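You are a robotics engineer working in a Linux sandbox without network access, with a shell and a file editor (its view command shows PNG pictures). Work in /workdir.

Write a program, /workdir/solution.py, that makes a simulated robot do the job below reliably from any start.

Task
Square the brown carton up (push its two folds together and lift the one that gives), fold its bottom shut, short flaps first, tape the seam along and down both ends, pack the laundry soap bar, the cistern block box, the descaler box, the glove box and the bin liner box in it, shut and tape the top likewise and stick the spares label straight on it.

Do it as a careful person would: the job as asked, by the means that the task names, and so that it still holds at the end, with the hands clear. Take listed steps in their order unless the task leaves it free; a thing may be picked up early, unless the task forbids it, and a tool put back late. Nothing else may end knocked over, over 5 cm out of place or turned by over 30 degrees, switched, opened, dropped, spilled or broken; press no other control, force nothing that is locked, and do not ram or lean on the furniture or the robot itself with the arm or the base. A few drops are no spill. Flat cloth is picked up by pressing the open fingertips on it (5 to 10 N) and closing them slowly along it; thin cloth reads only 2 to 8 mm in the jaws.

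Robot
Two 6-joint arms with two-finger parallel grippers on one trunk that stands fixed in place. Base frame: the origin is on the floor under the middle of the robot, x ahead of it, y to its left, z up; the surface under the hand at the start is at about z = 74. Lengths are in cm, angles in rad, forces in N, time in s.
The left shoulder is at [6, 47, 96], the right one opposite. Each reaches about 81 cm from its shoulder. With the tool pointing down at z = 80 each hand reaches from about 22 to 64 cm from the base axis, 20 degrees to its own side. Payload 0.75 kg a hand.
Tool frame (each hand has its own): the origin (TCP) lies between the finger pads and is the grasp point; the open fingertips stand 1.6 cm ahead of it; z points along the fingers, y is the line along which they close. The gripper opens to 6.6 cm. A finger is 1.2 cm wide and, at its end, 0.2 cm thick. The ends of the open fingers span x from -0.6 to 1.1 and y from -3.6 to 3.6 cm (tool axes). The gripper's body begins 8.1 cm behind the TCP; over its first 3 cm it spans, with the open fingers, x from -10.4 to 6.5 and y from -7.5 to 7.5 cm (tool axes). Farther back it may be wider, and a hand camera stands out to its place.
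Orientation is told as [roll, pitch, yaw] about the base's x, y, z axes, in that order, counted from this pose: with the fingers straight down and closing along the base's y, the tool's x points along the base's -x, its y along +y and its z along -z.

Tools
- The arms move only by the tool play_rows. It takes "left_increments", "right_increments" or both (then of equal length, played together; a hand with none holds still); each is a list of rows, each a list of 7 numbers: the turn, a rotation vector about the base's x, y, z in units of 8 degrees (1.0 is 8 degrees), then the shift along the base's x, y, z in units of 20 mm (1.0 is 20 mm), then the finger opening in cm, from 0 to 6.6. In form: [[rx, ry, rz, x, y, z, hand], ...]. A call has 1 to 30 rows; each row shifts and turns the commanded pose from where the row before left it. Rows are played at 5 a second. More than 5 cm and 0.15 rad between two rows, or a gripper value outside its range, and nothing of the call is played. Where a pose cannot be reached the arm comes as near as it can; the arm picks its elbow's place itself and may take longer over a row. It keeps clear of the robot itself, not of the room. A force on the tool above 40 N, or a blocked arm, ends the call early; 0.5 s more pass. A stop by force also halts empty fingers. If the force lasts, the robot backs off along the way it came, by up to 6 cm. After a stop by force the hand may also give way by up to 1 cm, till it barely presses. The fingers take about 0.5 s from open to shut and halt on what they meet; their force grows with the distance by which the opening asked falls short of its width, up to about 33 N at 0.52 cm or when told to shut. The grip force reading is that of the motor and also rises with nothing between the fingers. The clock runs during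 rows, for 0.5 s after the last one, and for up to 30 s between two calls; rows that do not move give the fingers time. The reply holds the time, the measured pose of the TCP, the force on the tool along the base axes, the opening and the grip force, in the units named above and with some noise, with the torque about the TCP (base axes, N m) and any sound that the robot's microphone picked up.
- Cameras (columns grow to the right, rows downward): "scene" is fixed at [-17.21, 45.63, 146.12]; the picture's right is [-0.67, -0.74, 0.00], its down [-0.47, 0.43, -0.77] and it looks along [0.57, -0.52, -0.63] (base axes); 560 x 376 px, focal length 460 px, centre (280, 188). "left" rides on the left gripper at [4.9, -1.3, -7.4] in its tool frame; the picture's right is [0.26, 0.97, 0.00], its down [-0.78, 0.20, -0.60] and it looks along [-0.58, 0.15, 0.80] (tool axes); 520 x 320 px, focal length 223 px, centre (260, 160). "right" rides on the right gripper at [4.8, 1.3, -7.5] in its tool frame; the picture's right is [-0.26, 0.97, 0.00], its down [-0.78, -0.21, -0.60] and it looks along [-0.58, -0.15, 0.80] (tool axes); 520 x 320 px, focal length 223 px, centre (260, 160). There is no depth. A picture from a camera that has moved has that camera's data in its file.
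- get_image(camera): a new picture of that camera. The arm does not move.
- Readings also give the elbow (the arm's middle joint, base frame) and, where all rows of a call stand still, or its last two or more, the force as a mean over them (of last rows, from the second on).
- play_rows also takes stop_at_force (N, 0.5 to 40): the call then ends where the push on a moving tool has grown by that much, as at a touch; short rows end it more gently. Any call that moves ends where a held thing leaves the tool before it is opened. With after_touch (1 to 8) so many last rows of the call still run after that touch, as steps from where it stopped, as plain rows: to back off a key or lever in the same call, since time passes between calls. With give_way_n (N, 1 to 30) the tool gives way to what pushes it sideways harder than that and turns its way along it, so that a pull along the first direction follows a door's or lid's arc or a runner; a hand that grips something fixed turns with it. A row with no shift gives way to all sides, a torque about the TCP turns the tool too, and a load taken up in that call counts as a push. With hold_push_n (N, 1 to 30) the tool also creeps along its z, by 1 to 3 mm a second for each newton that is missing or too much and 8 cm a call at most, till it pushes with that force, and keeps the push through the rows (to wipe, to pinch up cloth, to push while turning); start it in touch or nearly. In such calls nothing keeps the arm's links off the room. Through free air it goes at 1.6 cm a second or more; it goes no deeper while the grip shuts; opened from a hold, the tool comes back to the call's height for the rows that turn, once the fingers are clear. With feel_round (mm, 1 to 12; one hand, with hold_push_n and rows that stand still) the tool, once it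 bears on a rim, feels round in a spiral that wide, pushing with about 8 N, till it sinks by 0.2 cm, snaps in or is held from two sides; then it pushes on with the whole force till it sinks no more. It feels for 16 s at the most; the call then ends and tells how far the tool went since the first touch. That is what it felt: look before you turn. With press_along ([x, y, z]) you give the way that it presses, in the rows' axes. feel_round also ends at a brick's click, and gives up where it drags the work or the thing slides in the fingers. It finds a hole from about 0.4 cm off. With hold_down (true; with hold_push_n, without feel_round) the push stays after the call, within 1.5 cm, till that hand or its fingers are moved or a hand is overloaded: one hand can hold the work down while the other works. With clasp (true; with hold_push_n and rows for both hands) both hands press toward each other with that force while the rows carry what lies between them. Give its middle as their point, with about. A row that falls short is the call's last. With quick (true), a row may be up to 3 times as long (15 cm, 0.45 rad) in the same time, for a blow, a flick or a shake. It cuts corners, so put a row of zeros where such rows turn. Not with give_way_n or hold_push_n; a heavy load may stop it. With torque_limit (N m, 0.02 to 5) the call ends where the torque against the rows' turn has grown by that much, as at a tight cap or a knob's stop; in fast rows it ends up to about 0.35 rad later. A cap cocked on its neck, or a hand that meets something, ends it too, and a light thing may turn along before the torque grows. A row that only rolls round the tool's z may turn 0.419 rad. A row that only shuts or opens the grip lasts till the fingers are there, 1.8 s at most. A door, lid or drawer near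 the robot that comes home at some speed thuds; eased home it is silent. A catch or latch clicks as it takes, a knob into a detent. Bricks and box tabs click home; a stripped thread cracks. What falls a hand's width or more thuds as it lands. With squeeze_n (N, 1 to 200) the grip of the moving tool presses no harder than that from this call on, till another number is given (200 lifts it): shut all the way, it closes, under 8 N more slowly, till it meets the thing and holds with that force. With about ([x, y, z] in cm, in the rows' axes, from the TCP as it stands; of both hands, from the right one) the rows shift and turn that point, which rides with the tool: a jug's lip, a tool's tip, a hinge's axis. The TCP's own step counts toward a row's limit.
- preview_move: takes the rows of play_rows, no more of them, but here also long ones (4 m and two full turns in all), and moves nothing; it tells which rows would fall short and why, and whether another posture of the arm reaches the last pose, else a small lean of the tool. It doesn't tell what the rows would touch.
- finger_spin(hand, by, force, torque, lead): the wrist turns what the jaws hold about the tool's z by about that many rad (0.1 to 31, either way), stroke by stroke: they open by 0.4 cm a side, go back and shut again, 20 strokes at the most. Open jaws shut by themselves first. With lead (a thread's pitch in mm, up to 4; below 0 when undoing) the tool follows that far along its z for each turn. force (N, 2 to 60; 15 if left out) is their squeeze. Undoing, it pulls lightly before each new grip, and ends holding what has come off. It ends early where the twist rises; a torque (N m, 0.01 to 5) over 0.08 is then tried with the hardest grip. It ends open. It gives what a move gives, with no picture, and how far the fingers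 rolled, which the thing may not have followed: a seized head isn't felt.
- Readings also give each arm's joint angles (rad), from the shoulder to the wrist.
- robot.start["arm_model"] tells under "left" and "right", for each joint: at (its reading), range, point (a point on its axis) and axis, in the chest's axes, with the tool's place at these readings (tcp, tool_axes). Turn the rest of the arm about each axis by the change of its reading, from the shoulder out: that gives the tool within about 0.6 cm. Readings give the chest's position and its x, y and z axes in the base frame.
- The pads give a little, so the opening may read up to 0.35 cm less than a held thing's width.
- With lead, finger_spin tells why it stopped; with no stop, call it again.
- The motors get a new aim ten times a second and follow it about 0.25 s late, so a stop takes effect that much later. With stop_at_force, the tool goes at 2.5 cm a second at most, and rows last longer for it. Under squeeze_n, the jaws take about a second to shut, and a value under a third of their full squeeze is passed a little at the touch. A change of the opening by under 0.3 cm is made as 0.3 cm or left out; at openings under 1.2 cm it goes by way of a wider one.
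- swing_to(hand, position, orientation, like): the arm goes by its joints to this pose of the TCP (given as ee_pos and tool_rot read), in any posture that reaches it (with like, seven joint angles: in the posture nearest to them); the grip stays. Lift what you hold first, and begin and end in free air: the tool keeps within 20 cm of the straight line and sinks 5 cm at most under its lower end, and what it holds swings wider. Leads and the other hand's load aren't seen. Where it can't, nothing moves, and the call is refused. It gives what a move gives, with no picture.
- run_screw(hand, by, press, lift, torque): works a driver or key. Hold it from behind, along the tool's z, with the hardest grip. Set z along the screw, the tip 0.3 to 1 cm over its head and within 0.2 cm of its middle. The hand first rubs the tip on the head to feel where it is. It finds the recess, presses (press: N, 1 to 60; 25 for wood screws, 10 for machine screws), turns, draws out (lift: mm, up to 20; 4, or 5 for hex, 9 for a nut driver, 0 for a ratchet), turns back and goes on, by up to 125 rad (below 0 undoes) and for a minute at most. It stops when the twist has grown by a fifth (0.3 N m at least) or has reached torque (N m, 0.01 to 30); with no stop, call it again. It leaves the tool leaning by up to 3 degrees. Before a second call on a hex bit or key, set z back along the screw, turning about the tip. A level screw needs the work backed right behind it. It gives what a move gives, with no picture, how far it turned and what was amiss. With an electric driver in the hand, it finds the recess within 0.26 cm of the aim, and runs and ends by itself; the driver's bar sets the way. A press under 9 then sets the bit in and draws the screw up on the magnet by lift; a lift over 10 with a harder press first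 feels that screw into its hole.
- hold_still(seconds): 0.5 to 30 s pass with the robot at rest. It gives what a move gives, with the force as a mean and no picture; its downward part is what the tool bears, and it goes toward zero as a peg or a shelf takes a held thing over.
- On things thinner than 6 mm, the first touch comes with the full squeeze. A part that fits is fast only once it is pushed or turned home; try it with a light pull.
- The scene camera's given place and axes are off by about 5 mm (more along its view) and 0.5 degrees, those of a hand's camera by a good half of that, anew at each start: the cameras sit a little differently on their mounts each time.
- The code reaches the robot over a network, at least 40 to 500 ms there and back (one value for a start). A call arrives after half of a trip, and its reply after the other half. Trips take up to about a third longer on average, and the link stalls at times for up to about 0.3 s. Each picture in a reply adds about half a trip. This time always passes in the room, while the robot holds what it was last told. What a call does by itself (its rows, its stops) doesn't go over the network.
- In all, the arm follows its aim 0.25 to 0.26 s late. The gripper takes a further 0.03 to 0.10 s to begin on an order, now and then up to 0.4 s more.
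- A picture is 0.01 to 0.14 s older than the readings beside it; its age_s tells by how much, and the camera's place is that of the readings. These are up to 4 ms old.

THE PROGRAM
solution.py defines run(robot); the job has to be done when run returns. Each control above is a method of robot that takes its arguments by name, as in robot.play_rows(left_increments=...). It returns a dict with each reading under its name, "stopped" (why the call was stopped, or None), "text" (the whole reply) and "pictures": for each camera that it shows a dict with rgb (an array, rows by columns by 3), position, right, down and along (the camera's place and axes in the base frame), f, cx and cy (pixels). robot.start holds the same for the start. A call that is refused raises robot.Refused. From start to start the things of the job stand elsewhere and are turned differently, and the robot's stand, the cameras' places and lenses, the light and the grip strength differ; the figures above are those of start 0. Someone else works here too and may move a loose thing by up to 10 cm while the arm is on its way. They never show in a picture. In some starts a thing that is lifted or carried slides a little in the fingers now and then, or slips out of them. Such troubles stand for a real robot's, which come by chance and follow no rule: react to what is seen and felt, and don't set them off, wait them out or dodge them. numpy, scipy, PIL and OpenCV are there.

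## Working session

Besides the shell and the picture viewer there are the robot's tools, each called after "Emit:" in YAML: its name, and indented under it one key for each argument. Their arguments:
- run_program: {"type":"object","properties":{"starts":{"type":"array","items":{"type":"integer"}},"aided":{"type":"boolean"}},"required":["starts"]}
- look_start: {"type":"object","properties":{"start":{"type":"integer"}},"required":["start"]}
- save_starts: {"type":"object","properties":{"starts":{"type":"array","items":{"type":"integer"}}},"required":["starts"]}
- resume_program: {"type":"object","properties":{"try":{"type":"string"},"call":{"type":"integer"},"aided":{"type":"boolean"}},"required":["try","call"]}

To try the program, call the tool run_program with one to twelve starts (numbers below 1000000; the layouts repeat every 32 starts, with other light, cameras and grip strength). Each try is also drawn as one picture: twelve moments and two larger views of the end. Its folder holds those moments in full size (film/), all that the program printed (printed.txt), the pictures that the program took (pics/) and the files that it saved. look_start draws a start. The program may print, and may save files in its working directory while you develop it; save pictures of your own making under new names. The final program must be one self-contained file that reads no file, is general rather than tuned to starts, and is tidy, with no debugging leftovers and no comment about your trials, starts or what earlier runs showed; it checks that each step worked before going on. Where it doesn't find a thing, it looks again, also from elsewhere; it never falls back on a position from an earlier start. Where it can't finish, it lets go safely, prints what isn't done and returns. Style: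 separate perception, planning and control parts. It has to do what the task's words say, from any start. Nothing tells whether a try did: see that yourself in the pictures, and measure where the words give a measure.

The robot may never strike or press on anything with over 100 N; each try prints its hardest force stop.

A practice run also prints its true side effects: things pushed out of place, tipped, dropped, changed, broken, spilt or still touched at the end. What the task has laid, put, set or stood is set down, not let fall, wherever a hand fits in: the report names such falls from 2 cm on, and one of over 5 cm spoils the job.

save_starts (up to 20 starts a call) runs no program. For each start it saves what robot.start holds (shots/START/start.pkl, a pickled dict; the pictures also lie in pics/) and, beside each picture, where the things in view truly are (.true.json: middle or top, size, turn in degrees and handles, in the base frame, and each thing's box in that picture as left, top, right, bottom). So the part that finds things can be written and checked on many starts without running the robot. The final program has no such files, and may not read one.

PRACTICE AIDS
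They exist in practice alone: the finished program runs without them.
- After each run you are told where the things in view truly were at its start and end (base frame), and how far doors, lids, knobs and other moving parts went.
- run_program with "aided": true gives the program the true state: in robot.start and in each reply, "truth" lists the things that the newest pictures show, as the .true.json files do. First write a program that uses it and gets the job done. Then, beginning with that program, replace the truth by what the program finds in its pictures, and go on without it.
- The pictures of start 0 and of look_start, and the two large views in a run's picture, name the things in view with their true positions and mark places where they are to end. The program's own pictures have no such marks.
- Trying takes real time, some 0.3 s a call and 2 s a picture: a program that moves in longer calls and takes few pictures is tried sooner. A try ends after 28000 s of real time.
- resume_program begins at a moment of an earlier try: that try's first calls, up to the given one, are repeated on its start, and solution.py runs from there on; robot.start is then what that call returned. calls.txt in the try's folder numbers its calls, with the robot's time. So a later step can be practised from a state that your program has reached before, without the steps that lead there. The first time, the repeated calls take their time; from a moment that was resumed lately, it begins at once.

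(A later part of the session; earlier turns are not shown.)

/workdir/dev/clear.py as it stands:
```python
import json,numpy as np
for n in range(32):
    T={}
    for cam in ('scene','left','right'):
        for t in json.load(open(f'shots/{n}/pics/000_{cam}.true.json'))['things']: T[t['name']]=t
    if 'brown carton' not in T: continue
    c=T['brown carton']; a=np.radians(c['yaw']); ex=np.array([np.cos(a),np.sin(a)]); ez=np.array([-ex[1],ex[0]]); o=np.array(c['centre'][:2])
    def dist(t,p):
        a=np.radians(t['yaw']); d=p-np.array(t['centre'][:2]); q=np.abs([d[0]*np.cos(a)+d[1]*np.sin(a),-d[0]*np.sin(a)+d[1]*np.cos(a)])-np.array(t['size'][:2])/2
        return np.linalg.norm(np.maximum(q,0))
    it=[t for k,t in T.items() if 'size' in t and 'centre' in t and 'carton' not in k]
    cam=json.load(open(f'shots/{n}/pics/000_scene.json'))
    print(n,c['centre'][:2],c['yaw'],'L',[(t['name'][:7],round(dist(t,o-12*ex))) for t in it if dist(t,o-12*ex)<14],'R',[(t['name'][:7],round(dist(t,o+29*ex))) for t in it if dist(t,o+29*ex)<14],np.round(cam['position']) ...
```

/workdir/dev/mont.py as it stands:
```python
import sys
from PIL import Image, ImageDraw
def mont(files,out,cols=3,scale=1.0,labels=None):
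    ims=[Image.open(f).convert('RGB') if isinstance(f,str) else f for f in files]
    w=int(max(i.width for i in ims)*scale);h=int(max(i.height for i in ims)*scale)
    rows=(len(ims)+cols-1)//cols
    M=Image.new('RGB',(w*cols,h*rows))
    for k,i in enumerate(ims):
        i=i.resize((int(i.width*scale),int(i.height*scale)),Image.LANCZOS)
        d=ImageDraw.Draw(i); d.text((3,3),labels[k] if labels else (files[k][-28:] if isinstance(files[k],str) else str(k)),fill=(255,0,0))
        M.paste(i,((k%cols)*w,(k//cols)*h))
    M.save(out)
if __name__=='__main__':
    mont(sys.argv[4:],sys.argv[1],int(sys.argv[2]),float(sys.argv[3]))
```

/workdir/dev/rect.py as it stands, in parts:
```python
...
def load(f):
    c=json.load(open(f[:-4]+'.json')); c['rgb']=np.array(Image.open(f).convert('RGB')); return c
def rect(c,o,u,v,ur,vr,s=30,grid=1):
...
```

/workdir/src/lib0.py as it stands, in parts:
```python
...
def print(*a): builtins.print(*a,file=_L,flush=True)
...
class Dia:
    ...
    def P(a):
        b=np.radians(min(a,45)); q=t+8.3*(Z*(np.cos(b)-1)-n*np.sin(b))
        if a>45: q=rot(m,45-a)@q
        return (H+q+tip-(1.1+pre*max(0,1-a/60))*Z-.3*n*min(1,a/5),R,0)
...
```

View /workdir/v/a.png

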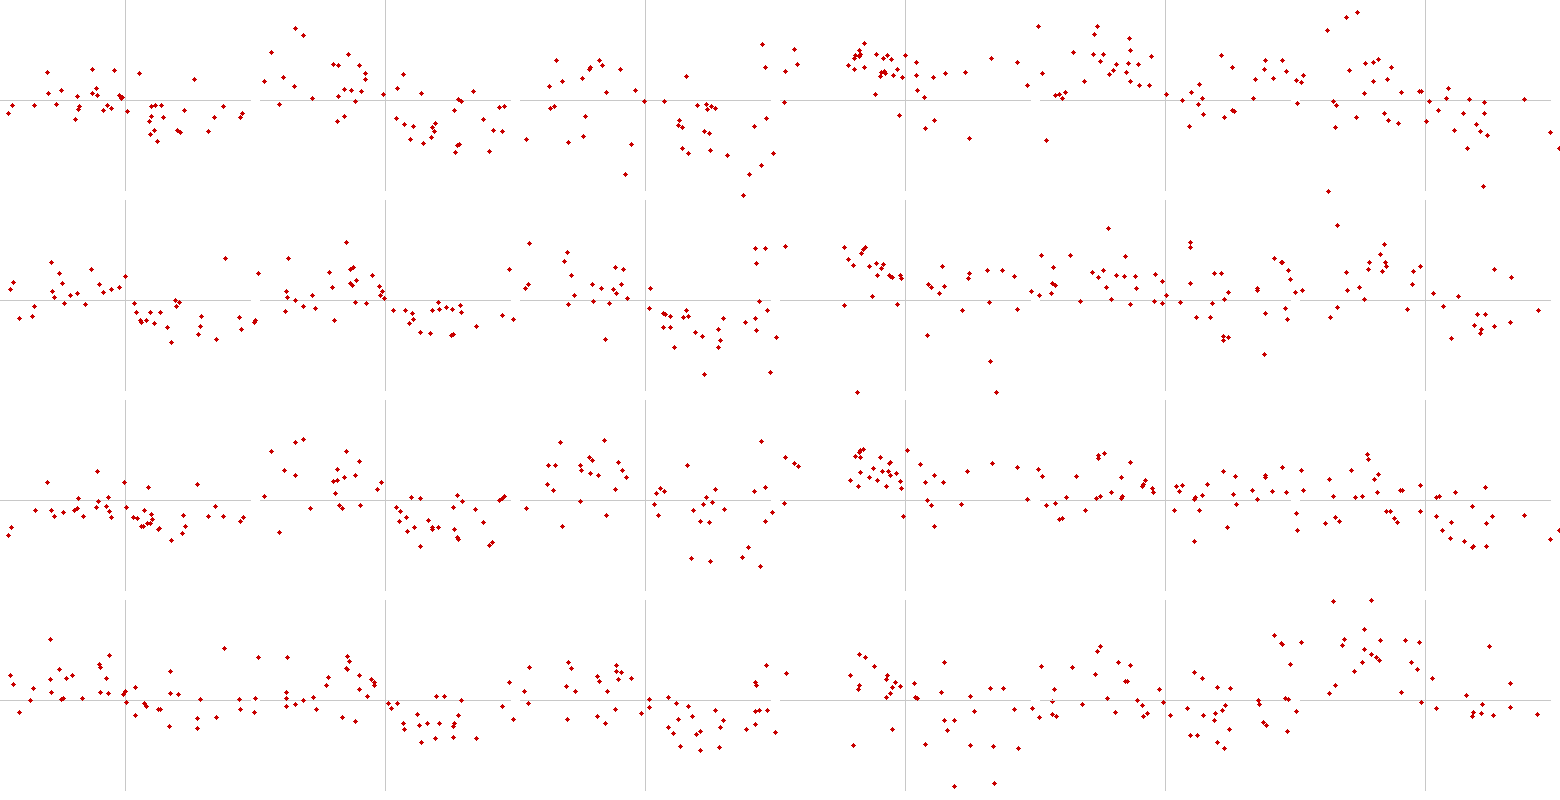

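```bash
cd /workdir && ls && cat src/lib0.py && cat dev/b dev/l dev/v
```

```text
dev
pics
runs
shots
solution.py
src
start0
v
import numpy as np, time, json, pickle
from scipy.spatial.transform import Rotation as Rot
np.set_printoptions(precision=2,suppress=True,linewidth=200)
import builtins
_L=open('log.txt','w')
def print(*a): builtins.print(*a,file=_L,flush=True)
R0=np.diag([-1.,1,-1])
A=lambda *a: np.array(a,float)
def rpy2R(r): return Rot.from_euler('xyz',r).as_matrix()@R0
def R2rpy(R): return Rot.from_matrix(R@R0).as_euler('xyz')
def unit(v):
    v=np.asarray(v,float); return v/np.linalg.norm(v)
def rot(ax,deg): return Rot.from_rotvec(unit(ax)*np.radians(deg)).as_matrix()
def rv(R): return Rot.from_matrix(R).as_rotvec()
def tool(z,y):
    z=unit(z); y=np.asarray(y,float); y=unit(y-z*(y@z)); return np.array([np.cross(y,z),y,z]).T
X,Y,Z=np.eye(3)
def seg(a,b,ds=3.0,dr=0.12,n=None):
    w=rv(b[1]@a[1].T)
    n=n or max(1,int(np.ceil(max(np.linalg.norm(b[0]-a[0])/ds,np.linalg.norm(w)/dr))))
    return [(a[0]+(b[0]-a[0])*k/n,Rot.from_rotvec(w*k/n).as_matrix()@a[1],b[2]) for k in range(1,n+1)]
class C:
    def __init__(s,robot):
        s.r=robot; s.o=robot.start; s.truth=robot.start.get('truth')
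        s.cmd={h:(s.p(h),s.R(h),s.o[h+'_opening'] if s.o[h+'_grip_force']<3 and s.o[h+'_opening']>0.3 else 0) for h in('left','right')}
    def p(s,h): return np.array(s.o[h+'_ee_pos'])
    def R(s,h): return rpy2R(s.o[h+'_tool_rot'])
    def F(s,h): return np.array(s.o[h+'_contact_force'])
    def play(s,paths,**kw):
        n=max(len(v) for v in paths.values())
        paths={h:list(v)+[v[-1]]*(n-len(v)) for h,v in paths.items()}
        for i in range(0,n,30):
            a={}
            for h,v in paths.items():
                rows=[]; c=s.cmd[h]
                for q in v[i:i+30]:
                    rows.append([*(np.degrees(rv(q[1]@c[1].T))/8),*((q[0]-c[0])/2),float(min(6.6,max(0,q[2])))]); c=q
                a[h+'_increments']=[[float(x) for x in r] for r in rows]; s.cmd[h]=c
            s.o=s.r.play_rows(**a,**kw); s.truth=s.o.get('truth')
            extra=[l for l in s.o['text'].split('\n') if not l.startswith(('left_','right_','chest','clock','left joints','right joints','stops so'))]
            if extra: print('  !',[e.replace('the force on the tool changed by as much as was asked; the commanded pose now lies on the row\'s line, as far along as the tool got','touch') for e in extra])
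            if 'out of reach' in s.o['text']: raise SystemExit
            if s.o['stopped']:
                for h in paths: s.cmd[h]=(s.p(h),s.R(h),s.cmd[h][2])
                return s.o['stopped']
    def tgt(s,h,p=None,R=None,g=None,d=None):
        c=s.cmd[h]
        return ((c[0] if p is None else np.asarray(p,float))+(0 if d is None else np.asarray(d,float)),c[1] if R is None else R,c[2] if g is None else g)
    def go(s,h,p=None,R=None,g=None,d=None,ds=3.0,dr=0.12,n=None,**kw):
        return s.play({h:seg(s.cmd[h],s.tgt(h,p,R,g,d),ds,dr,n)},**kw)
    def swing(s,h,p,R,like=None):
        kw={} if like is None else {'like':[float(x) for x in like]}
        s.o=s.r.swing_to(hand=h,position=[float(x) for x in p],orientation=R2rpy(R).tolist(),**kw); s.truth=s.o.get('truth')
        s.cmd[h]=(np.asarray(p,float),R,s.cmd[h][2])
        if s.o['stopped']: print('  ! swing',s.o['stopped'])
    def show(s,h,tag=''):
        print(f"{tag} t{s.o['clock']:.0f} {h[0]} p{s.p(h)} e{s.p(h)-s.cmd[h][0]} a{np.degrees(rv(s.R(h)@s.cmd[h][1].T)).round(1)} F{s.F(h)} op{s.o[h+'_opening']}")
    def img(s,*cams):
        for c in cams:
            o=s.r.get_image(camera=c); s.truth=o.get('truth')
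        return o['pictures'][c]
    def T(s): return {t['name']:t for t in s.truth or []}
    def cs(s,tag=''):
        T=s.T(); c=T.get('brown carton',{})
        print('  C',tag,c.get('centre'),c.get('yaw'),c.get('tilt'),' '.join(''.join(w[0] for w in n.split()[2:4])+f"={t['now']:.0f}" for n,t in sorted(T.items(),key=lambda a:a[0].split()[3:]+a[0].split()) if 'now' in t))
    def cam(s,h):
        if h=='left': p,r,d,a=[4.9,-1.3,-7.4],[.26,.97,0],[-.78,.2,-.6],[-.58,.15,.8]
        else: p,r,d,a=[4.8,1.3,-7.5],[-.26,.97,0],[-.78,-.21,-.6],[-.58,-.15,.8]
        return np.array(p),Rot.from_matrix(np.array([r,d,a]).T).as_matrix()
    def q(s,h): return np.array(s.o[h+'_joint angles'])
    def look(s,h,eye,at,up=.3,shot=True):
        cp,cR=s.cam(h); v=cR@unit([0,-up,1]); a=unit(np.array(at,float)-eye); best=None
        B=Rot.align_vectors([a],[v])[0].as_matrix()
        for k in range(0,360,10):
            R=rot(a,k)@B; p=eye-R@cp; q=ik(h,p,R,s.q(h))
            if q is None: continue
            cost=abs(q[4])+.3*abs(q[6])+.2*abs(q[5]-1)
            if best is None or cost<best[0]: best=(cost,p,R,q)
        if best is None: print('  ! no look',eye); return
        try: s.swing(h,*best[1:])
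        except s.r.Refused as e: print('  ! look refused',eye,e); return
        if shot: return s.img(h)
    def settle(s,h,p,R=None,n=2):
        for k in range(n):
            e=np.asarray(p)-s.p(h)
            if np.linalg.norm(e)<.12: break
            s.go(h,d=e,R=None if R is None else R@s.R(h).T@s.cmd[h][1])
import warnings; warnings.filterwarnings('ignore')
LO=A(-3.05,-1.81,0,.04,-3.05,-1.83,-3.05); HI=A(3.05,1.22,0,3.1,3.05,2.19,3.05)
MT=np.array([[0,0,1.],[0,1,0],[-1,0,0]])
def Rx(a): c,s=np.cos(a),np.sin(a); return np.array([[1,0,0],[0,c,-s],[0,s,c]])
def Ry(a): c,s=np.cos(a),np.sin(a); return np.array([[c,0,s],[0,1,0],[-s,0,c]])
def Rz(a): c,s=np.cos(a),np.sin(a); return np.array([[c,-s,0],[s,c,0],[0,0,1]])
def iks(h,p,R,m=0.03):
    sg=1 if h=='right' else -1
    w=p-20*R[:,2]-A(6,-47*sg,96); r=np.hypot(w[0],w[1]); D=np.hypot(r,w[2])
    if D>60.4 or D<8: return []
    hd=np.arctan2(w[1],w[0]); a=np.arccos((30.58**2+D*D-900)/(2*30.58*D)); b=np.arccos((900+D*D-30.58**2)/(60*D)); el=np.arctan2(w[2],r)
    q2=np.pi/2-el-a-.196; fp=b-el; q4=fp+np.pi/2-q2
    W=(Rz(hd)@Ry(fp)).T@R@MT.T; out=[]
    for f in(1,-1):
        q6=f*np.arccos(np.clip(W[0,0],-1,1)); q5=np.arctan2(f*W[1,0],-f*W[2,0]); q7=np.arctan2(f*W[0,1],f*W[0,2])
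        q=A(sg*hd,q2,0,q4,sg*q5,q6,sg*q7); mm=A(m,m,0,m,m,m,m)
        if (q>=LO+mm).all() and (q<=HI-mm).all(): out.append(q)
    return out
def ik(h,p,R,near=None):
    o=iks(h,np.asarray(p,float),R)
    if not o: return None
    return min(o,key=lambda q: np.abs(q-near).sum() if near is not None else abs(q[4]))
def gunpose(roller,t,lean,off=(19.25,-3.3,-.4)):
    f=np.radians(lean); u=-Z*np.cos(f)-t*np.sin(f); v=-t*np.cos(f)+Z*np.sin(f); w=np.cross(u,v)
    return roller-u*off[0]-v*off[1]-w*off[2],tool(-w,v)
def pickgun(c,dx=4.4,z=77.3):
    h='right'; c.go(h,p=[36,-50,95],R=R0,g=6.6); c.img('right')
    g=c.T()['red tape gun']; gx=rot(Z,g['yaw'])@X; gy=rot(Z,g['yaw'])@Y
    P=A(*g['handles'][0])+gx*dx; P[2]=z; R=tool(-Z,gy)
    c.go(h,p=P+8*Z,R=R,g=3.6); c.go(h,p=P+4*Z); c.settle(h,P+4*Z); c.go(h,d=-4*Z,ds=1)
    c.go(h,g=0,n=4); c.go(h,d=5*Z,ds=1); c.go(h,d=20*Z)
def gs(c,tag=''):
    g=c.T().get('red tape gun')
    if g:
        R=c.R('right'); p=c.p('right')
        print('  G',tag,R.T@(A(*g['centre'])-p),R.T@(A(*g['handles'][0])-p),g['tilt'],'M',c.o['right_moment'])
def fr(c):
    t=c.T()['brown carton']; return A(*t['centre'][:2],74),rot(Z,t['yaw'])@X,rot(Z,t['yaw'])@Y
class Dia:
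    """state: s,z of left fold, dx, yaw, roll, th, al, eL, eR, gL, gR, dep, sq"""
    K='s z dx yaw roll th al eL eR gL gR dep sq up pitch'.split()
    def __init__(d,c,o,yaw):
        d.c=c; d.o=o; d.y0=yaw
        d.cur=dict(s=-12,z=.5,dx=0,yaw=yaw,roll=0,th=0,al=0,eL=-70,eR=-70,gL=6.6,gR=6.6,dep=.6,sq=-3,up=0,pitch=0)
    def st(d,k):
        ex=rot(Z,k['yaw'])@X; ez=np.cross(Z,ex); u=lambda a: A(np.cos(np.radians(a)),np.sin(np.radians(a)))
        a=A(k['s'],k['z']); cc=a+24*u(k['al'])+17*u(k['al']+k['th']); m=(a+cc)/2; dg=unit(cc-a)
        e0=rot(Z,d.y0)@X; M=d.o+m[0]*e0+m[1]*Z+k['dx']*X; W=rot(ex,-k['roll']); out={}
        for h,f,sg,e,g,a1 in(('left',a,1,k['eL'],k['gL'],k['al']),('right',cc,-1,k['eR'],k['gR'],-k['al']-k['th'])):
            z=u(e)*[sg,1]; n=u(e+90)*[sg,1]; lam=-g/2+k['dep']*max(0,-np.tan(np.radians(a1-e)))
            t=f+sg*dg*k['sq']/2+z*(k['dep']-1.6)-lam*n-m
            zz=z[0]*ex+z[1]*Z; R=np.array([-ez,np.cross(zz,-ez),zz]).T
            out[h]=(M+W@(t[0]*ex+t[1]*Z-k['up']*ez),W@R@rot(Y,-k['pitch']),g)
        return out
    def to(d,k=8,**n):
        new={**d.cur,**n}; P=[d.st({q:d.cur[q]+(new[q]-d.cur[q])*i/k for q in d.K}) for i in range(1,k+1)]; d.cur=new
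        c=d.c; c.play({h:[p[h] for p in P] for h in('left','right')}); print(n)
        print('   ',*[f"{h[0]} e{c.p(h)-c.cmd[h][0]} F{c.F(h)}" for h in c.cmd]); c.cs()

def stand(c):
    T=c.T(); t=T['brown carton']; th=[90+(T[k]['now']-90)*s for k,s in(('brown carton left wall',1),('brown carton right wall',1),('brown carton back wall',-1)) if k in T][0]
    ex=rot(Z,t['yaw'])@X; e2=rot(Z,t['yaw']+th)@X
    return A(*t['centre'][:2],93)+8.4*e2,ex,np.cross(Z,ex)
def fold(c,h,H,n,lean=18,side=0,amax=90,flip=1,pics=(),pre=.8):
    """H hinge point, n outward normal"""
    m=np.cross(Z,n); R=tool(-Z+n*np.tan(np.radians(lean))+m*np.tan(np.radians(side)),n*flip); tip=-1.6*R[:,2]
    c.go(h,p=H+1.9*n+11*Z+tip,R=R,g=0); c.go(h,d=-2*Z); e=H+1.9*n+tip-c.p(h); c.go(h,d=e*[1,1,0]-.5*Z)
    c.go(h,d=-6*Z,ds=.5,stop_at_force=5); c.show(h); c.cs(); p0=c.p(h); t=p0-tip-H; r=np.hypot(t@n,t[2]); print('tip',t@n,t[2])
    def P(a):
        b=np.radians(min(a,45)); q=t+8.3*(Z*(np.cos(b)-1)-n*np.sin(b))
        if a>45: q=rot(m,45-a)@q
        return (H+q+tip-(1.1+pre*max(0,1-a/60))*Z-.3*n*min(1,a/5),R,0)
    cur=0; c.play({h:[P(0)]})
    for a in [x for x in (15,30,45,60,75,90,110,130,140) if x<amax]+[amax]:
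        st=c.play({h:[P(q) for q in np.linspace(cur,a,4)[1:]]}); cur=a; c.show(h); c.cs(a)
        if a in pics: c.img('scene',h)
        if st: break
    return P
def fk(h,q):
    sg=1 if h=='right' else -1; Q=Rz(sg*q[0]); fp=q[3]+q[1]-np.pi/2
    el=A(6,-47*sg,96)+Q@Ry(q[1]+.196)@A(0,0,30.58); w=el+Q@Ry(fp)@A(30,0,0)
    R=Q@Ry(fp)@Rx(sg*q[4])@Ry(q[5])@Rx(sg*q[6])@MT
    return w+20*R[:,2],R,el,w
#!/bin/bash
cd /workdir; cat src/lib0.py - > solution.py
#!/bin/bash
d=$(ls -d /workdir/runs/* | sort -V | tail -1); echo $d $(tail -1 $d/calls.txt); cut -c1-${1:-200} $d/log.txt
#!/usr/bin/env python3
"""v [cols] [scale] [slice] : montage of the pictures of the newest run (hand pictures turned upright)"""
import sys,glob,os,json
sys.path.insert(0,'/workdir/dev')
from mont import mont
from PIL import Image
run=os.environ.get('RUN')
run=sorted(glob.glob(f'/workdir/runs/{run}*'))[-1] if run else max(glob.glob('/workdir/runs/*'),key=lambda d:int(os.path.basename(d).split('_')[0]))
f=sorted([x for x in glob.glob(run+'/pics/*.png') if '/000_' not in x],key=lambda x:int(os.path.basename(x).split('_')[0]))
cols=int(sys.argv[1]) if len(sys.argv)>1 else 3; sc=float(sys.argv[2]) if len(sys.argv)>2 else 1
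if len(sys.argv)>3:
    a=sys.argv[3]
    if ':' in a: f=eval('f['+a+']')
    elif a.isalpha(): f=[x for x in f if a in os.path.basename(x)]
    elif '-' in a: lo,hi=map(int,a.split('-')); f=[x for x in f if lo<=int(os.path.basename(x).split('_')[0])<=hi]
    else: f=[x for x in f if int(os.path.basename(x).split('_')[0]) in eval('['+a+']')]
ims=[]
for x in f:
    i=Image.open(x).convert('RGB')
    j=x[:-4]+'.json'
    if os.path.exists(j) and json.load(open(j))['down'][2]>0: i=i.rotate(180)
    ims.append(i)
print(run,len(f))
mont(ims,'/workdir/v/a.png',cols,sc,[os.path.basename(x) for x in f])
```

View /workdir/start0/pics/000_scene.png

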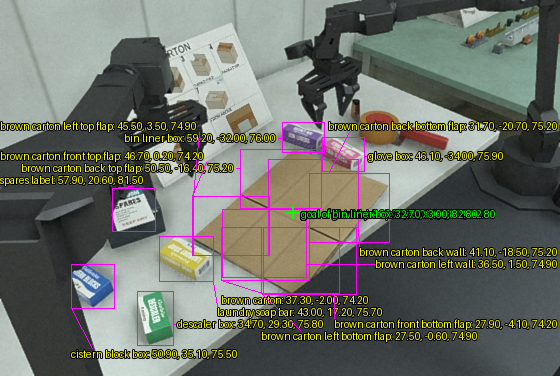

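```bash
cd /workdir && python3 -c "
import json
d=json.load(open('shots/10/pics/000_scene.true.json'))
for t in d['things']:
    t.pop('box',None); print(t)
"; ls v; ls runs; python3 dev/clear.py | cut -c1-200
```

```text
{'name': 'brown carton', 'centre': [38.3, -12.6, 74.2], 'size': [24.0, 10.6, 0.4], 'yaw': -81.0, 'tilt': 0, 'foot_top_z': [74.0, 74.3]}
{'name': 'laundry soap bar', 'centre': [36.8, 33.6, 75.7], 'size': [9.5, 5.2, 3.4], 'yaw': 66.0, 'tilt': 0, 'foot_top_z': [74.0, 77.4]}
{'name': 'brown carton inside', 'top': [33.6, -13.3, 82.8], 'size': [22.8, 15.8], 'yaw': -81.0}
{'name': 'cistern block box', 'centre': [28.8, 13.2, 75.5], 'size': [9.8, 5.0, 3.0], 'yaw': -10.0, 'tilt': 0, 'foot_top_z': [74.0, 77.0]}
{'name': 'descaler box', 'centre': [25.2, 26.7, 75.8], 'size': [8.2, 4.4, 3.6], 'yaw': -92.0, 'tilt': 0, 'foot_top_z': [74.0, 77.6]}
{'name': 'glove box', 'centre': [28.2, -46.0, 75.9], 'size': [10.5, 5.0, 3.8], 'yaw': 1.0, 'tilt': 0, 'foot_top_z': [74.0, 77.8]}
{'name': 'bin liner box', 'centre': [47.2, -48.7, 76.0], 'size': [11.0, 4.4, 4.0], 'yaw': 1.0, 'tilt': 0, 'foot_top_z': [74.0, 78.0]}
{'name': 'spares label', 'centre': [44.1, 13.5, 81.5], 'size': [7.6, 11.4, 0.0], 'yaw': -108.0, 'tilt': 0, 'foot_top_z': [81.4, 81.6]}
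{'name': 'brown carton back bottom flap', 'centre': [31.3, -30.8, 75.2], 'handles': [[28.5, -35.2, 75.2]], 'moves': 'turns', 'axis': [0.15, -0.99, 0.0], 'pivot': [35.6, -30.2, 75.2], 'now': 0.0, 'shut_open': [90.0, 0.0]}
{'name': 'brown carton back wall', 'centre': [40.9, -29.3, 75.2], 'moves': 'turns', 'axis': [-0.99, -0.15, 0.0], 'pivot': [42.7, -41.2, 75.0], 'now': 178.0, 'shut_open': [90.0, 0.0]}
{'name': 'brown carton front bottom flap', 'centre': [28.7, -14.0, 74.2], 'handles': [[24.7, -10.7, 74.2]], 'moves': 'turns', 'axis': [-0.15, 0.99, 0.0], 'pivot': [33.0, -13.4, 74.2], 'now': 0.0, 'shut_open': [90.0, 0.0]}
{'name': 'brown carton left bottom flap', 'centre': [28.6, -10.5, 74.9], 'handles': [[25.6, -13.7, 75.0]], 'moves': 'turns', 'axis': [0.15, -0.99, 0.03], 'pivot': [32.9, -9.8, 74.9], 'now': 0.0, 'shut_open': [90.0, 0.0]}
{'name': 'brown carton left wall', 'centre': [37.7, -9.1, 74.9], 'moves': 'turns', 'axis': [-0.99, -0.15, 0.0], 'pivot': [39.0, -17.5, 75.0], 'now': 2.0, 'shut_open': [90.0, 0.0]}
{'name': 'brown carton back top flap', 'centre': [50.4, -27.9, 75.2], 'handles': [[53.8, -27.3, 75.2]], 'moves': 'turns', 'axis': [-0.15, 0.99, 0.0], 'pivot': [46.1, -28.5, 75.2], 'now': 0.0, 'shut_open': [90.0, 0.0]}
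{'name': 'brown carton front top flap', 'centre': [47.8, -11.1, 74.2], 'handles': [[51.2, -10.5, 74.2]], 'moves': 'turns', 'axis': [0.15, -0.99, 0.0], 'pivot': [43.5, -11.7, 74.2], 'now': 0.0, 'shut_open': [90.0, 0.0]}
{'name': 'brown carton left top flap', 'centre': [46.9, -7.7, 74.9], 'handles': [[50.3, -7.1, 74.9]], 'moves': 'turns', 'axis': [-0.15, 0.99, -0.03], 'pivot': [42.6, -8.3, 74.9], 'now': 0.0, 'shut_open': [90.0, 0.0]}
a.png
b.png
003_start0
004_start0
005_start0
006_start0
007_start0
008_start17
009_start17
010_start17
011_start17
012_start17
013_start10
014_start10
015_start10
016_start10
017_start10
018_start10
019_start10
020_start10
021_start10
022_start10
023_start10
024_start0
025_start3
025_start40
0 [37.3, -2.0] -77.0 L [('laundry', 6)] R [('glove b', 1), ('bin lin', 10)] [-17.  46. 146.]
1 [38.5, -7.5] -90.0 L [('laundry', 5), ('spares ', 10), ('label f', 9)] R [('glove b', 5), ('bin lin', 4)] [ 24. -79. 148.]
3 [45.5, -3.1] -87.0 L [('laundry', 3), ('cistern', 13), ('label f', 12)] R [('glove b', 7), ('bin lin', 9)] [   7. -100.  172.]
4 [42.2, -4.2] -107.0 L [('spares ', 10), ('label f', 7)] R [('glove b', 3), ('bin lin', 8)] [ 34. -78. 150.]
5 [39.0, 8.6] -94.0 L [('laundry', 3), ('spares ', 13), ('label f', 14)] R [('glove b', 7), ('bin lin', 9)] [  3. -31. 165.]
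6 [43.5, -2.5] -90.0 L [('laundry', 5), ('spares ', 10), ('label f', 9)] R [('glove b', 5), ('bin lin', 8)] [-29. -66. 179.]
9 [32.3, -5.3] -70.0 L [('descale', 9)] R [('glove b', 5), ('bin lin', 9)] [ 26.  76. 147.]
10 [38.3, -12.6] -81.0 L [('cistern', 11), ('spares ', 12)] R [('glove b', 10), ('bin lin', 5)] [ 10. -66. 162.]
11 [33.5, -2.5] -90.0 L [('cistern', 7), ('spares ', 10), ('label f', 9)] R [('glove b', 5), ('bin lin', 2)] [-25. -67. 188.]
14 [45.1, -4.2] -84.0 L [('laundry', 5), ('spares ', 8), ('label f', 7)] R [('glove b', 2), ('bin lin', 7)] [-13. -51. 196.]
15 [41.7, -5.9] -65.0 L [('cistern', 9), ('descale', 9)] R [('bin lin', 4)] [ 20. -75. 147.]
16 [49.5, -14.8] -99.0 L [('laundry', 8), ('spares ', 8)] R [('glove b', 2), ('bin lin', 11), ('red tap', 12)] [ 19.  68. 140.]
17 [39.2, -3.5] -92.0 L [('laundry', 8), ('spares ', 11), ('label f', 9)] R [('glove b', 6), ('bin lin', 2)] [-21.  35. 163.]
18 [46.0, 0.0] -95.0 L [('laundry', 7)] R [('glove b', 3), ('bin lin', 4)] [ 19. -69. 196.]
19 [43.5, -12.5] -90.0 L [('laundry', 5), ('cistern', 13), ('spares ', 10), ('label f', 9)] R [('glove b', 5), ('bin lin', 4)] [ -0. -82. 191.]
20 [35.0, -0.4] -101.0 L [('laundry', 7), ('spares ', 12)] R [('glove b', 1)] [ 15.  85. 144.]
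21 [38.3, -3.8] -97.0 L [('laundry', 8), ('spares ', 13)] R [('glove b', 2), ('bin lin', 12)] [ 29.  79. 142.]
22 [36.0, 5.8] -95.0 L [('laundry', 4), ('spares ', 11)] R [('glove b', 1)] [ -1.  86. 150.]
24 [38.5, -2.5] -90.0 L [('laundry', 8), ('spares ', 10), ('label f', 9)] R [('glove b', 4), ('bin lin', 4)] [ 12. -68. 150.]
26 [35.6, -11.9] -92.0 L [('laundry', 3), ('spares ', 11)] R [('glove b', 2), ('bin lin', 11)] [ 19. -82. 150.]
31 [41.7, -13.7] -71.0 L [('laundry', 8), ('spares ', 11)] R [('bin lin', 4)] [ 22. -89. 142.]
```

```bash
cd /workdir && python3 dev/mont.py v/a.png 3 1 shots/{4,9,21,2,7,8}/pics/000_scene.png && cat dev/rect.py && python3 -c "
import json
for n in range(32):
    T={}
    for c in ('scene','left','right'):
        for t in json.load(open(f'shots/{n}/pics/000_{c}.true.json'))['things']: T[t['name']]=t
    print(n,{k[:9]:(*[round(x) for x in t['centre'][:2]],round(t['yaw'])) for k,t in T.items() if 'tilt' in t}.values(), min(t['foot_top_z'][0] for t in T.values() if 'foot_top_z' in t)) if n in (2,7,8,12,13,23,25,27,28,29,30) else 0
"
```

```text
import json,numpy as np,cv2
from PIL import Image
def load(f):
    c=json.load(open(f[:-4]+'.json')); c['rgb']=np.array(Image.open(f).convert('RGB')); return c
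def rect(c,o,u,v,ur,vr,s=30,grid=1):
    U,V=np.meshgrid(np.arange(ur[0],ur[1],1/s),np.arange(vr[1],vr[0],-1/s))
    P=np.array(o)+U[...,None]*np.array(u)+V[...,None]*np.array(v)
    q=(P-c['position'])@np.array([c['right'],c['down'],c['along']]).T
    m=(q[...,:2]/q[...,2:]*c['f']+[c['cx']-.5,c['cy']-.5]).astype('f4')
    im=cv2.remap(c['rgb'],m[...,0],m[...,1],cv2.INTER_CUBIC)
    for a in range(int(ur[0]),int(ur[1]),grid):
        for b in range(int(vr[0]),int(vr[1])+1,grid):
            cv2.circle(im,(int((a-ur[0])*s),int((vr[1]-b)*s)),3 if a%5==0 and b%5==0 else 1,(0,0,255) if (a,b)!=(0,0) else (0,255,0),-1)
    return im
2 dict_values([(43, 18, -98), (34, 41, -90), (32, 24, 7), (35, -38, 1), (57, -37, 26), (52, 23, -90), (55, 23, -90)]) 74.0
7 dict_values([(32, 15, -89), (32, 24, 5), (27, 35, 3), (30, -38, 15), (52, -35, -13), (47, 21, -114), (50, 20, -114)]) 74.0
8 dict_values([(28, 11, -3), (30, 23, -144), (50, 34, -35), (35, -42, 177), (55, -29, 117), (52, 20, -92)]) 74.0
12 dict_values([(40, 10, 0), (36, 19, 25), (34, 32, -139), (30, -39, -20), (44, -43, -1), (52, 13, -79), (68, -21, -101), (38, -57, 12), (54, 14, -79)]) 74.0
13 dict_values([(51, 21, -175), (53, 32, 3), (41, 39, 173), (43, -32, -3), (59, -33, 1), (65, 27, -97)]) 74.0
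23 dict_values([(31, 10, -20), (38, 37, 0), (36, 22, -80), (32, -45, 4), (48, -44, 5), (49, 15, -87), (52, 15, -87)]) 74.0
25 dict_values([(30, 10, -2), (28, 19, 166), (32, 36, -151), (30, -43, 1), (43, -38, 51), (47, 18, -90)]) 74.0
27 dict_values([(27, 15, 1), (32, 25, -15), (27, 37, -66), (42, -35, -6), (57, -35, 1), (45, 28, -73), (47, 28, -73)]) 74.0
28 dict_values([(34, 13, -2), (44, 25, -36), (27, 31, -104), (30, -48, 1), (45, -48, -2), (47, 13, -90), (50, 13, -90)]) 74.0
29 dict_values([(44, 12, -33), (35, 15, 89), (40, 27, 166), (32, -42, -16), (51, -42, 2), (60, 15, -69), (71, -17, -91)]) 74.0
30 dict_values([(37, 5, -6), (38, 13, 1), (31, 21, 0), (28, -46, -4), (43, -48, -4), (50, 15, -79), (53, 15, -79)]) 74.0
```

View /workdir/v/a.png

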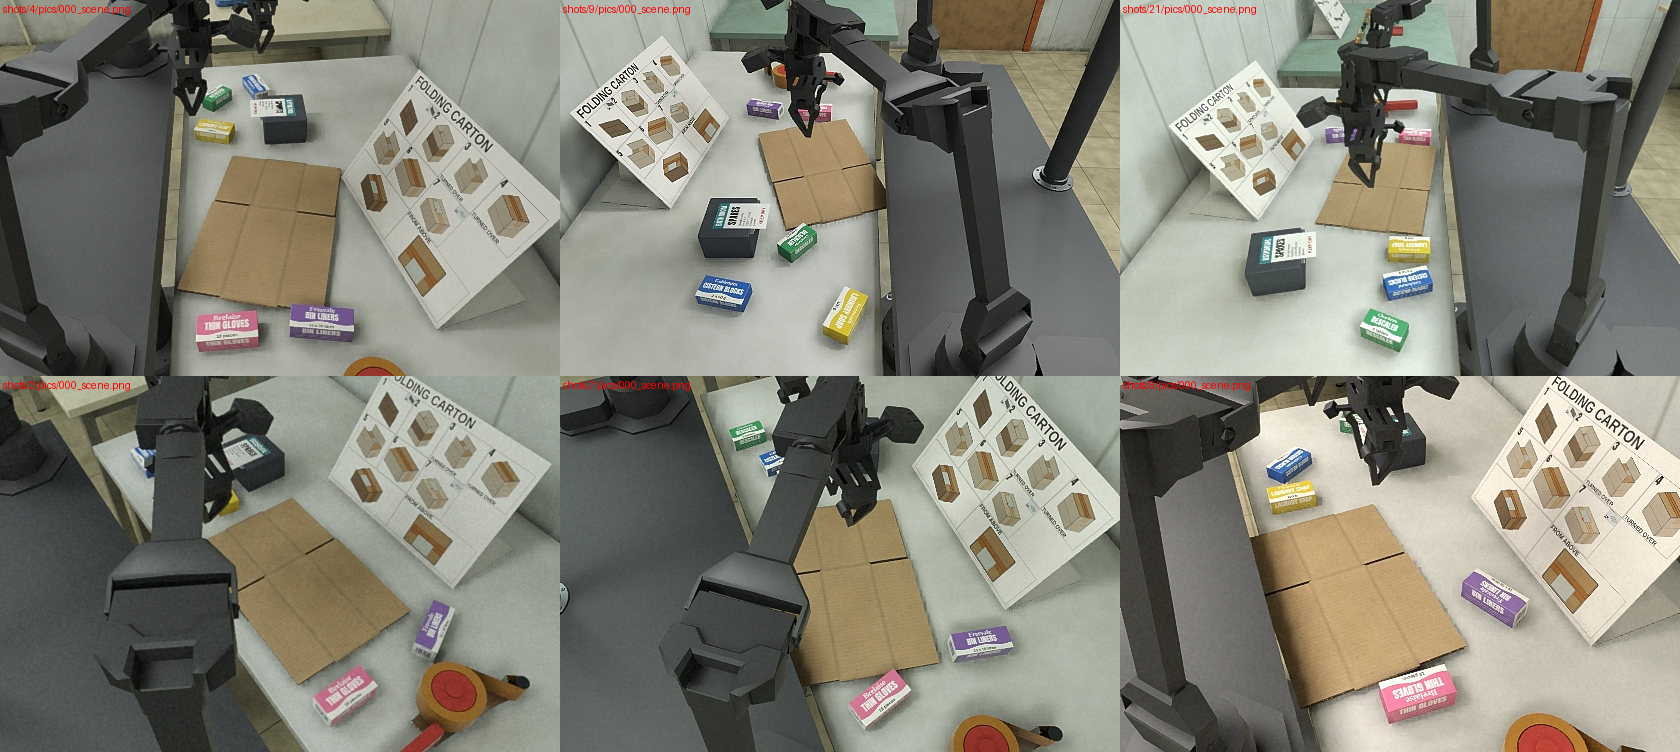

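```bash
cd /workdir && cat > /tmp/t.py <<'E'
import sys; sys.path.insert(0,'dev')
from rect import *
np.set_printoptions(precision=1,suppress=True)
def ray(n,u,v):
    c=json.load(open(f'shots/{n}/pics/000_scene.json'))
    d=np.array(c['right'])*(u-c['cx'])/c['f']+np.array(c['down'])*(v-c['cy'])/c['f']+c['along']
    return np.array(c['position']),d
def at(n,u,v,z):
    o,d=ray(n,u,v); return o+d*(z-o[2])/d[2]
for n,u,v in[(4,166,100),(4,135,370),(4,173,100),(4,150,370),(9,878-560,100),(9,884-560,370),(21,1443-1120,100),(21,1459-1120,370),(2,170,470-376),(2,300,750-376),(7,760-560,480-376),(7,835-560,750-376),(8,1250-1120,540-376)]:
    print(n,ray(n,u,v)[0],[at(n,u,v,z)[0].round(1) for z in(74,78,80,82,83,84)])
for n,P in[(4,[(341,177),(440,330),(416,68)]),(9,[(729-560,121),(665-560,209),(663-560,37),(570-560,113)]),(8,[(1471-1120,527-376),(1618-1120,644-376)])]:
    a,b=at(n,*P[0],74),at(n,*P[1],74); print(n,a,b,np.linalg.norm(a-b))
    e=(b-a)/np.linalg.norm(b-a)
    for p,base in zip(P[2:],(a,b)):
        o,d=ray(n,*p); q=o+d*((base-o)@e)/(d@e); print('  top',q,q-base)
E
python3 /tmp/t.py
```

```text
4 [ 34.5 -78.5 149.6] [np.float64(13.9), np.float64(15.0), np.float64(15.5), np.float64(16.1), np.float64(16.3), np.float64(16.6)]
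4 [ 34.5 -78.5 149.6] [np.float64(14.0), np.float64(15.1), np.float64(15.7), np.float64(16.2), np.float64(16.5), np.float64(16.7)]
4 [ 34.5 -78.5 149.6] [np.float64(15.9), np.float64(16.9), np.float64(17.4), np.float64(17.9), np.float64(18.1), np.float64(18.4)]
4 [ 34.5 -78.5 149.6] [np.float64(16.5), np.float64(17.5), np.float64(18.0), np.float64(18.4), np.float64(18.7), np.float64(18.9)]
9 [ 25.6  76.1 147.2] [np.float64(18.2), np.float64(18.6), np.float64(18.8), np.float64(19.0), np.float64(19.1), np.float64(19.2)]
9 [ 25.6  76.1 147.2] [np.float64(19.3), np.float64(19.7), np.float64(19.8), np.float64(20.0), np.float64(20.1), np.float64(20.2)]
21 [ 29.   78.6 141.9] [np.float64(17.5), np.float64(18.2), np.float64(18.5), np.float64(18.8), np.float64(19.0), np.float64(19.2)]
21 [ 29.   78.6 141.9] [np.float64(19.9), np.float64(20.4), np.float64(20.7), np.float64(20.9), np.float64(21.1), np.float64(21.2)]
2 [  6.2 -60.6 157.4] [np.float64(37.5), np.float64(36.0), np.float64(35.2), np.float64(34.5), np.float64(34.1), np.float64(33.7)]
2 [  6.2 -60.6 157.4] [np.float64(23.8), np.float64(22.9), np.float64(22.5), np.float64(22.1), np.float64(21.9), np.float64(21.6)]
7 [ 14.5 -56.5 162.7] [np.float64(25.5), np.float64(25.0), np.float64(24.8), np.float64(24.5), np.float64(24.4), np.float64(24.3)]
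7 [ 14.5 -56.5 162.7] [np.float64(19.3), np.float64(19.1), np.float64(19.0), np.float64(18.9), np.float64(18.8), np.float64(18.8)]
8 [ 18.5 -78.5 144.9] [np.float64(17.3), np.float64(17.4), np.float64(17.4), np.float64(17.4), np.float64(17.4), np.float64(17.5)]
4 [58.   0.3 74. ] [ 67.4 -41.   74. ] 42.36222283572363
  top [ 71.9   3.5 100.6] [14.   3.2 26.6]
9 [ 66.6 -36.7  74. ] [72.7  4.1 74. ] 41.180671044978126
  top [ 81.5 -38.9 100.3] [14.9 -2.2 26.3]
  top [ 86.7   2.  100.1] [13.9 -2.1 26.1]
8 [60.5 -9.2 74. ] [ 70.4 -44.2  74. ] 36.384624133326206
```

```bash
cd /workdir && cat > /tmp/t.py <<'E'
import sys; sys.path.insert(0,'dev')
from rect import *
from mont import mont
ims=[]
N=(4,9,21,2,8,5)
for n in N:
    c=load(f'shots/{n}/pics/000_scene.png')
    im=rect(c,[0,0,83],[0,-1,0],[1,0,0],(-70,70),(-10,50),s=5,grid=10)
    cv2.line(im,(0,150),(700,150),(255,0,0),1)
    ims.append(Image.fromarray(im))
mont(ims,'v/a.png',2,1,[str(n) for n in N])
E
python3 /tmp/t.py
```

```text
(no output)
```

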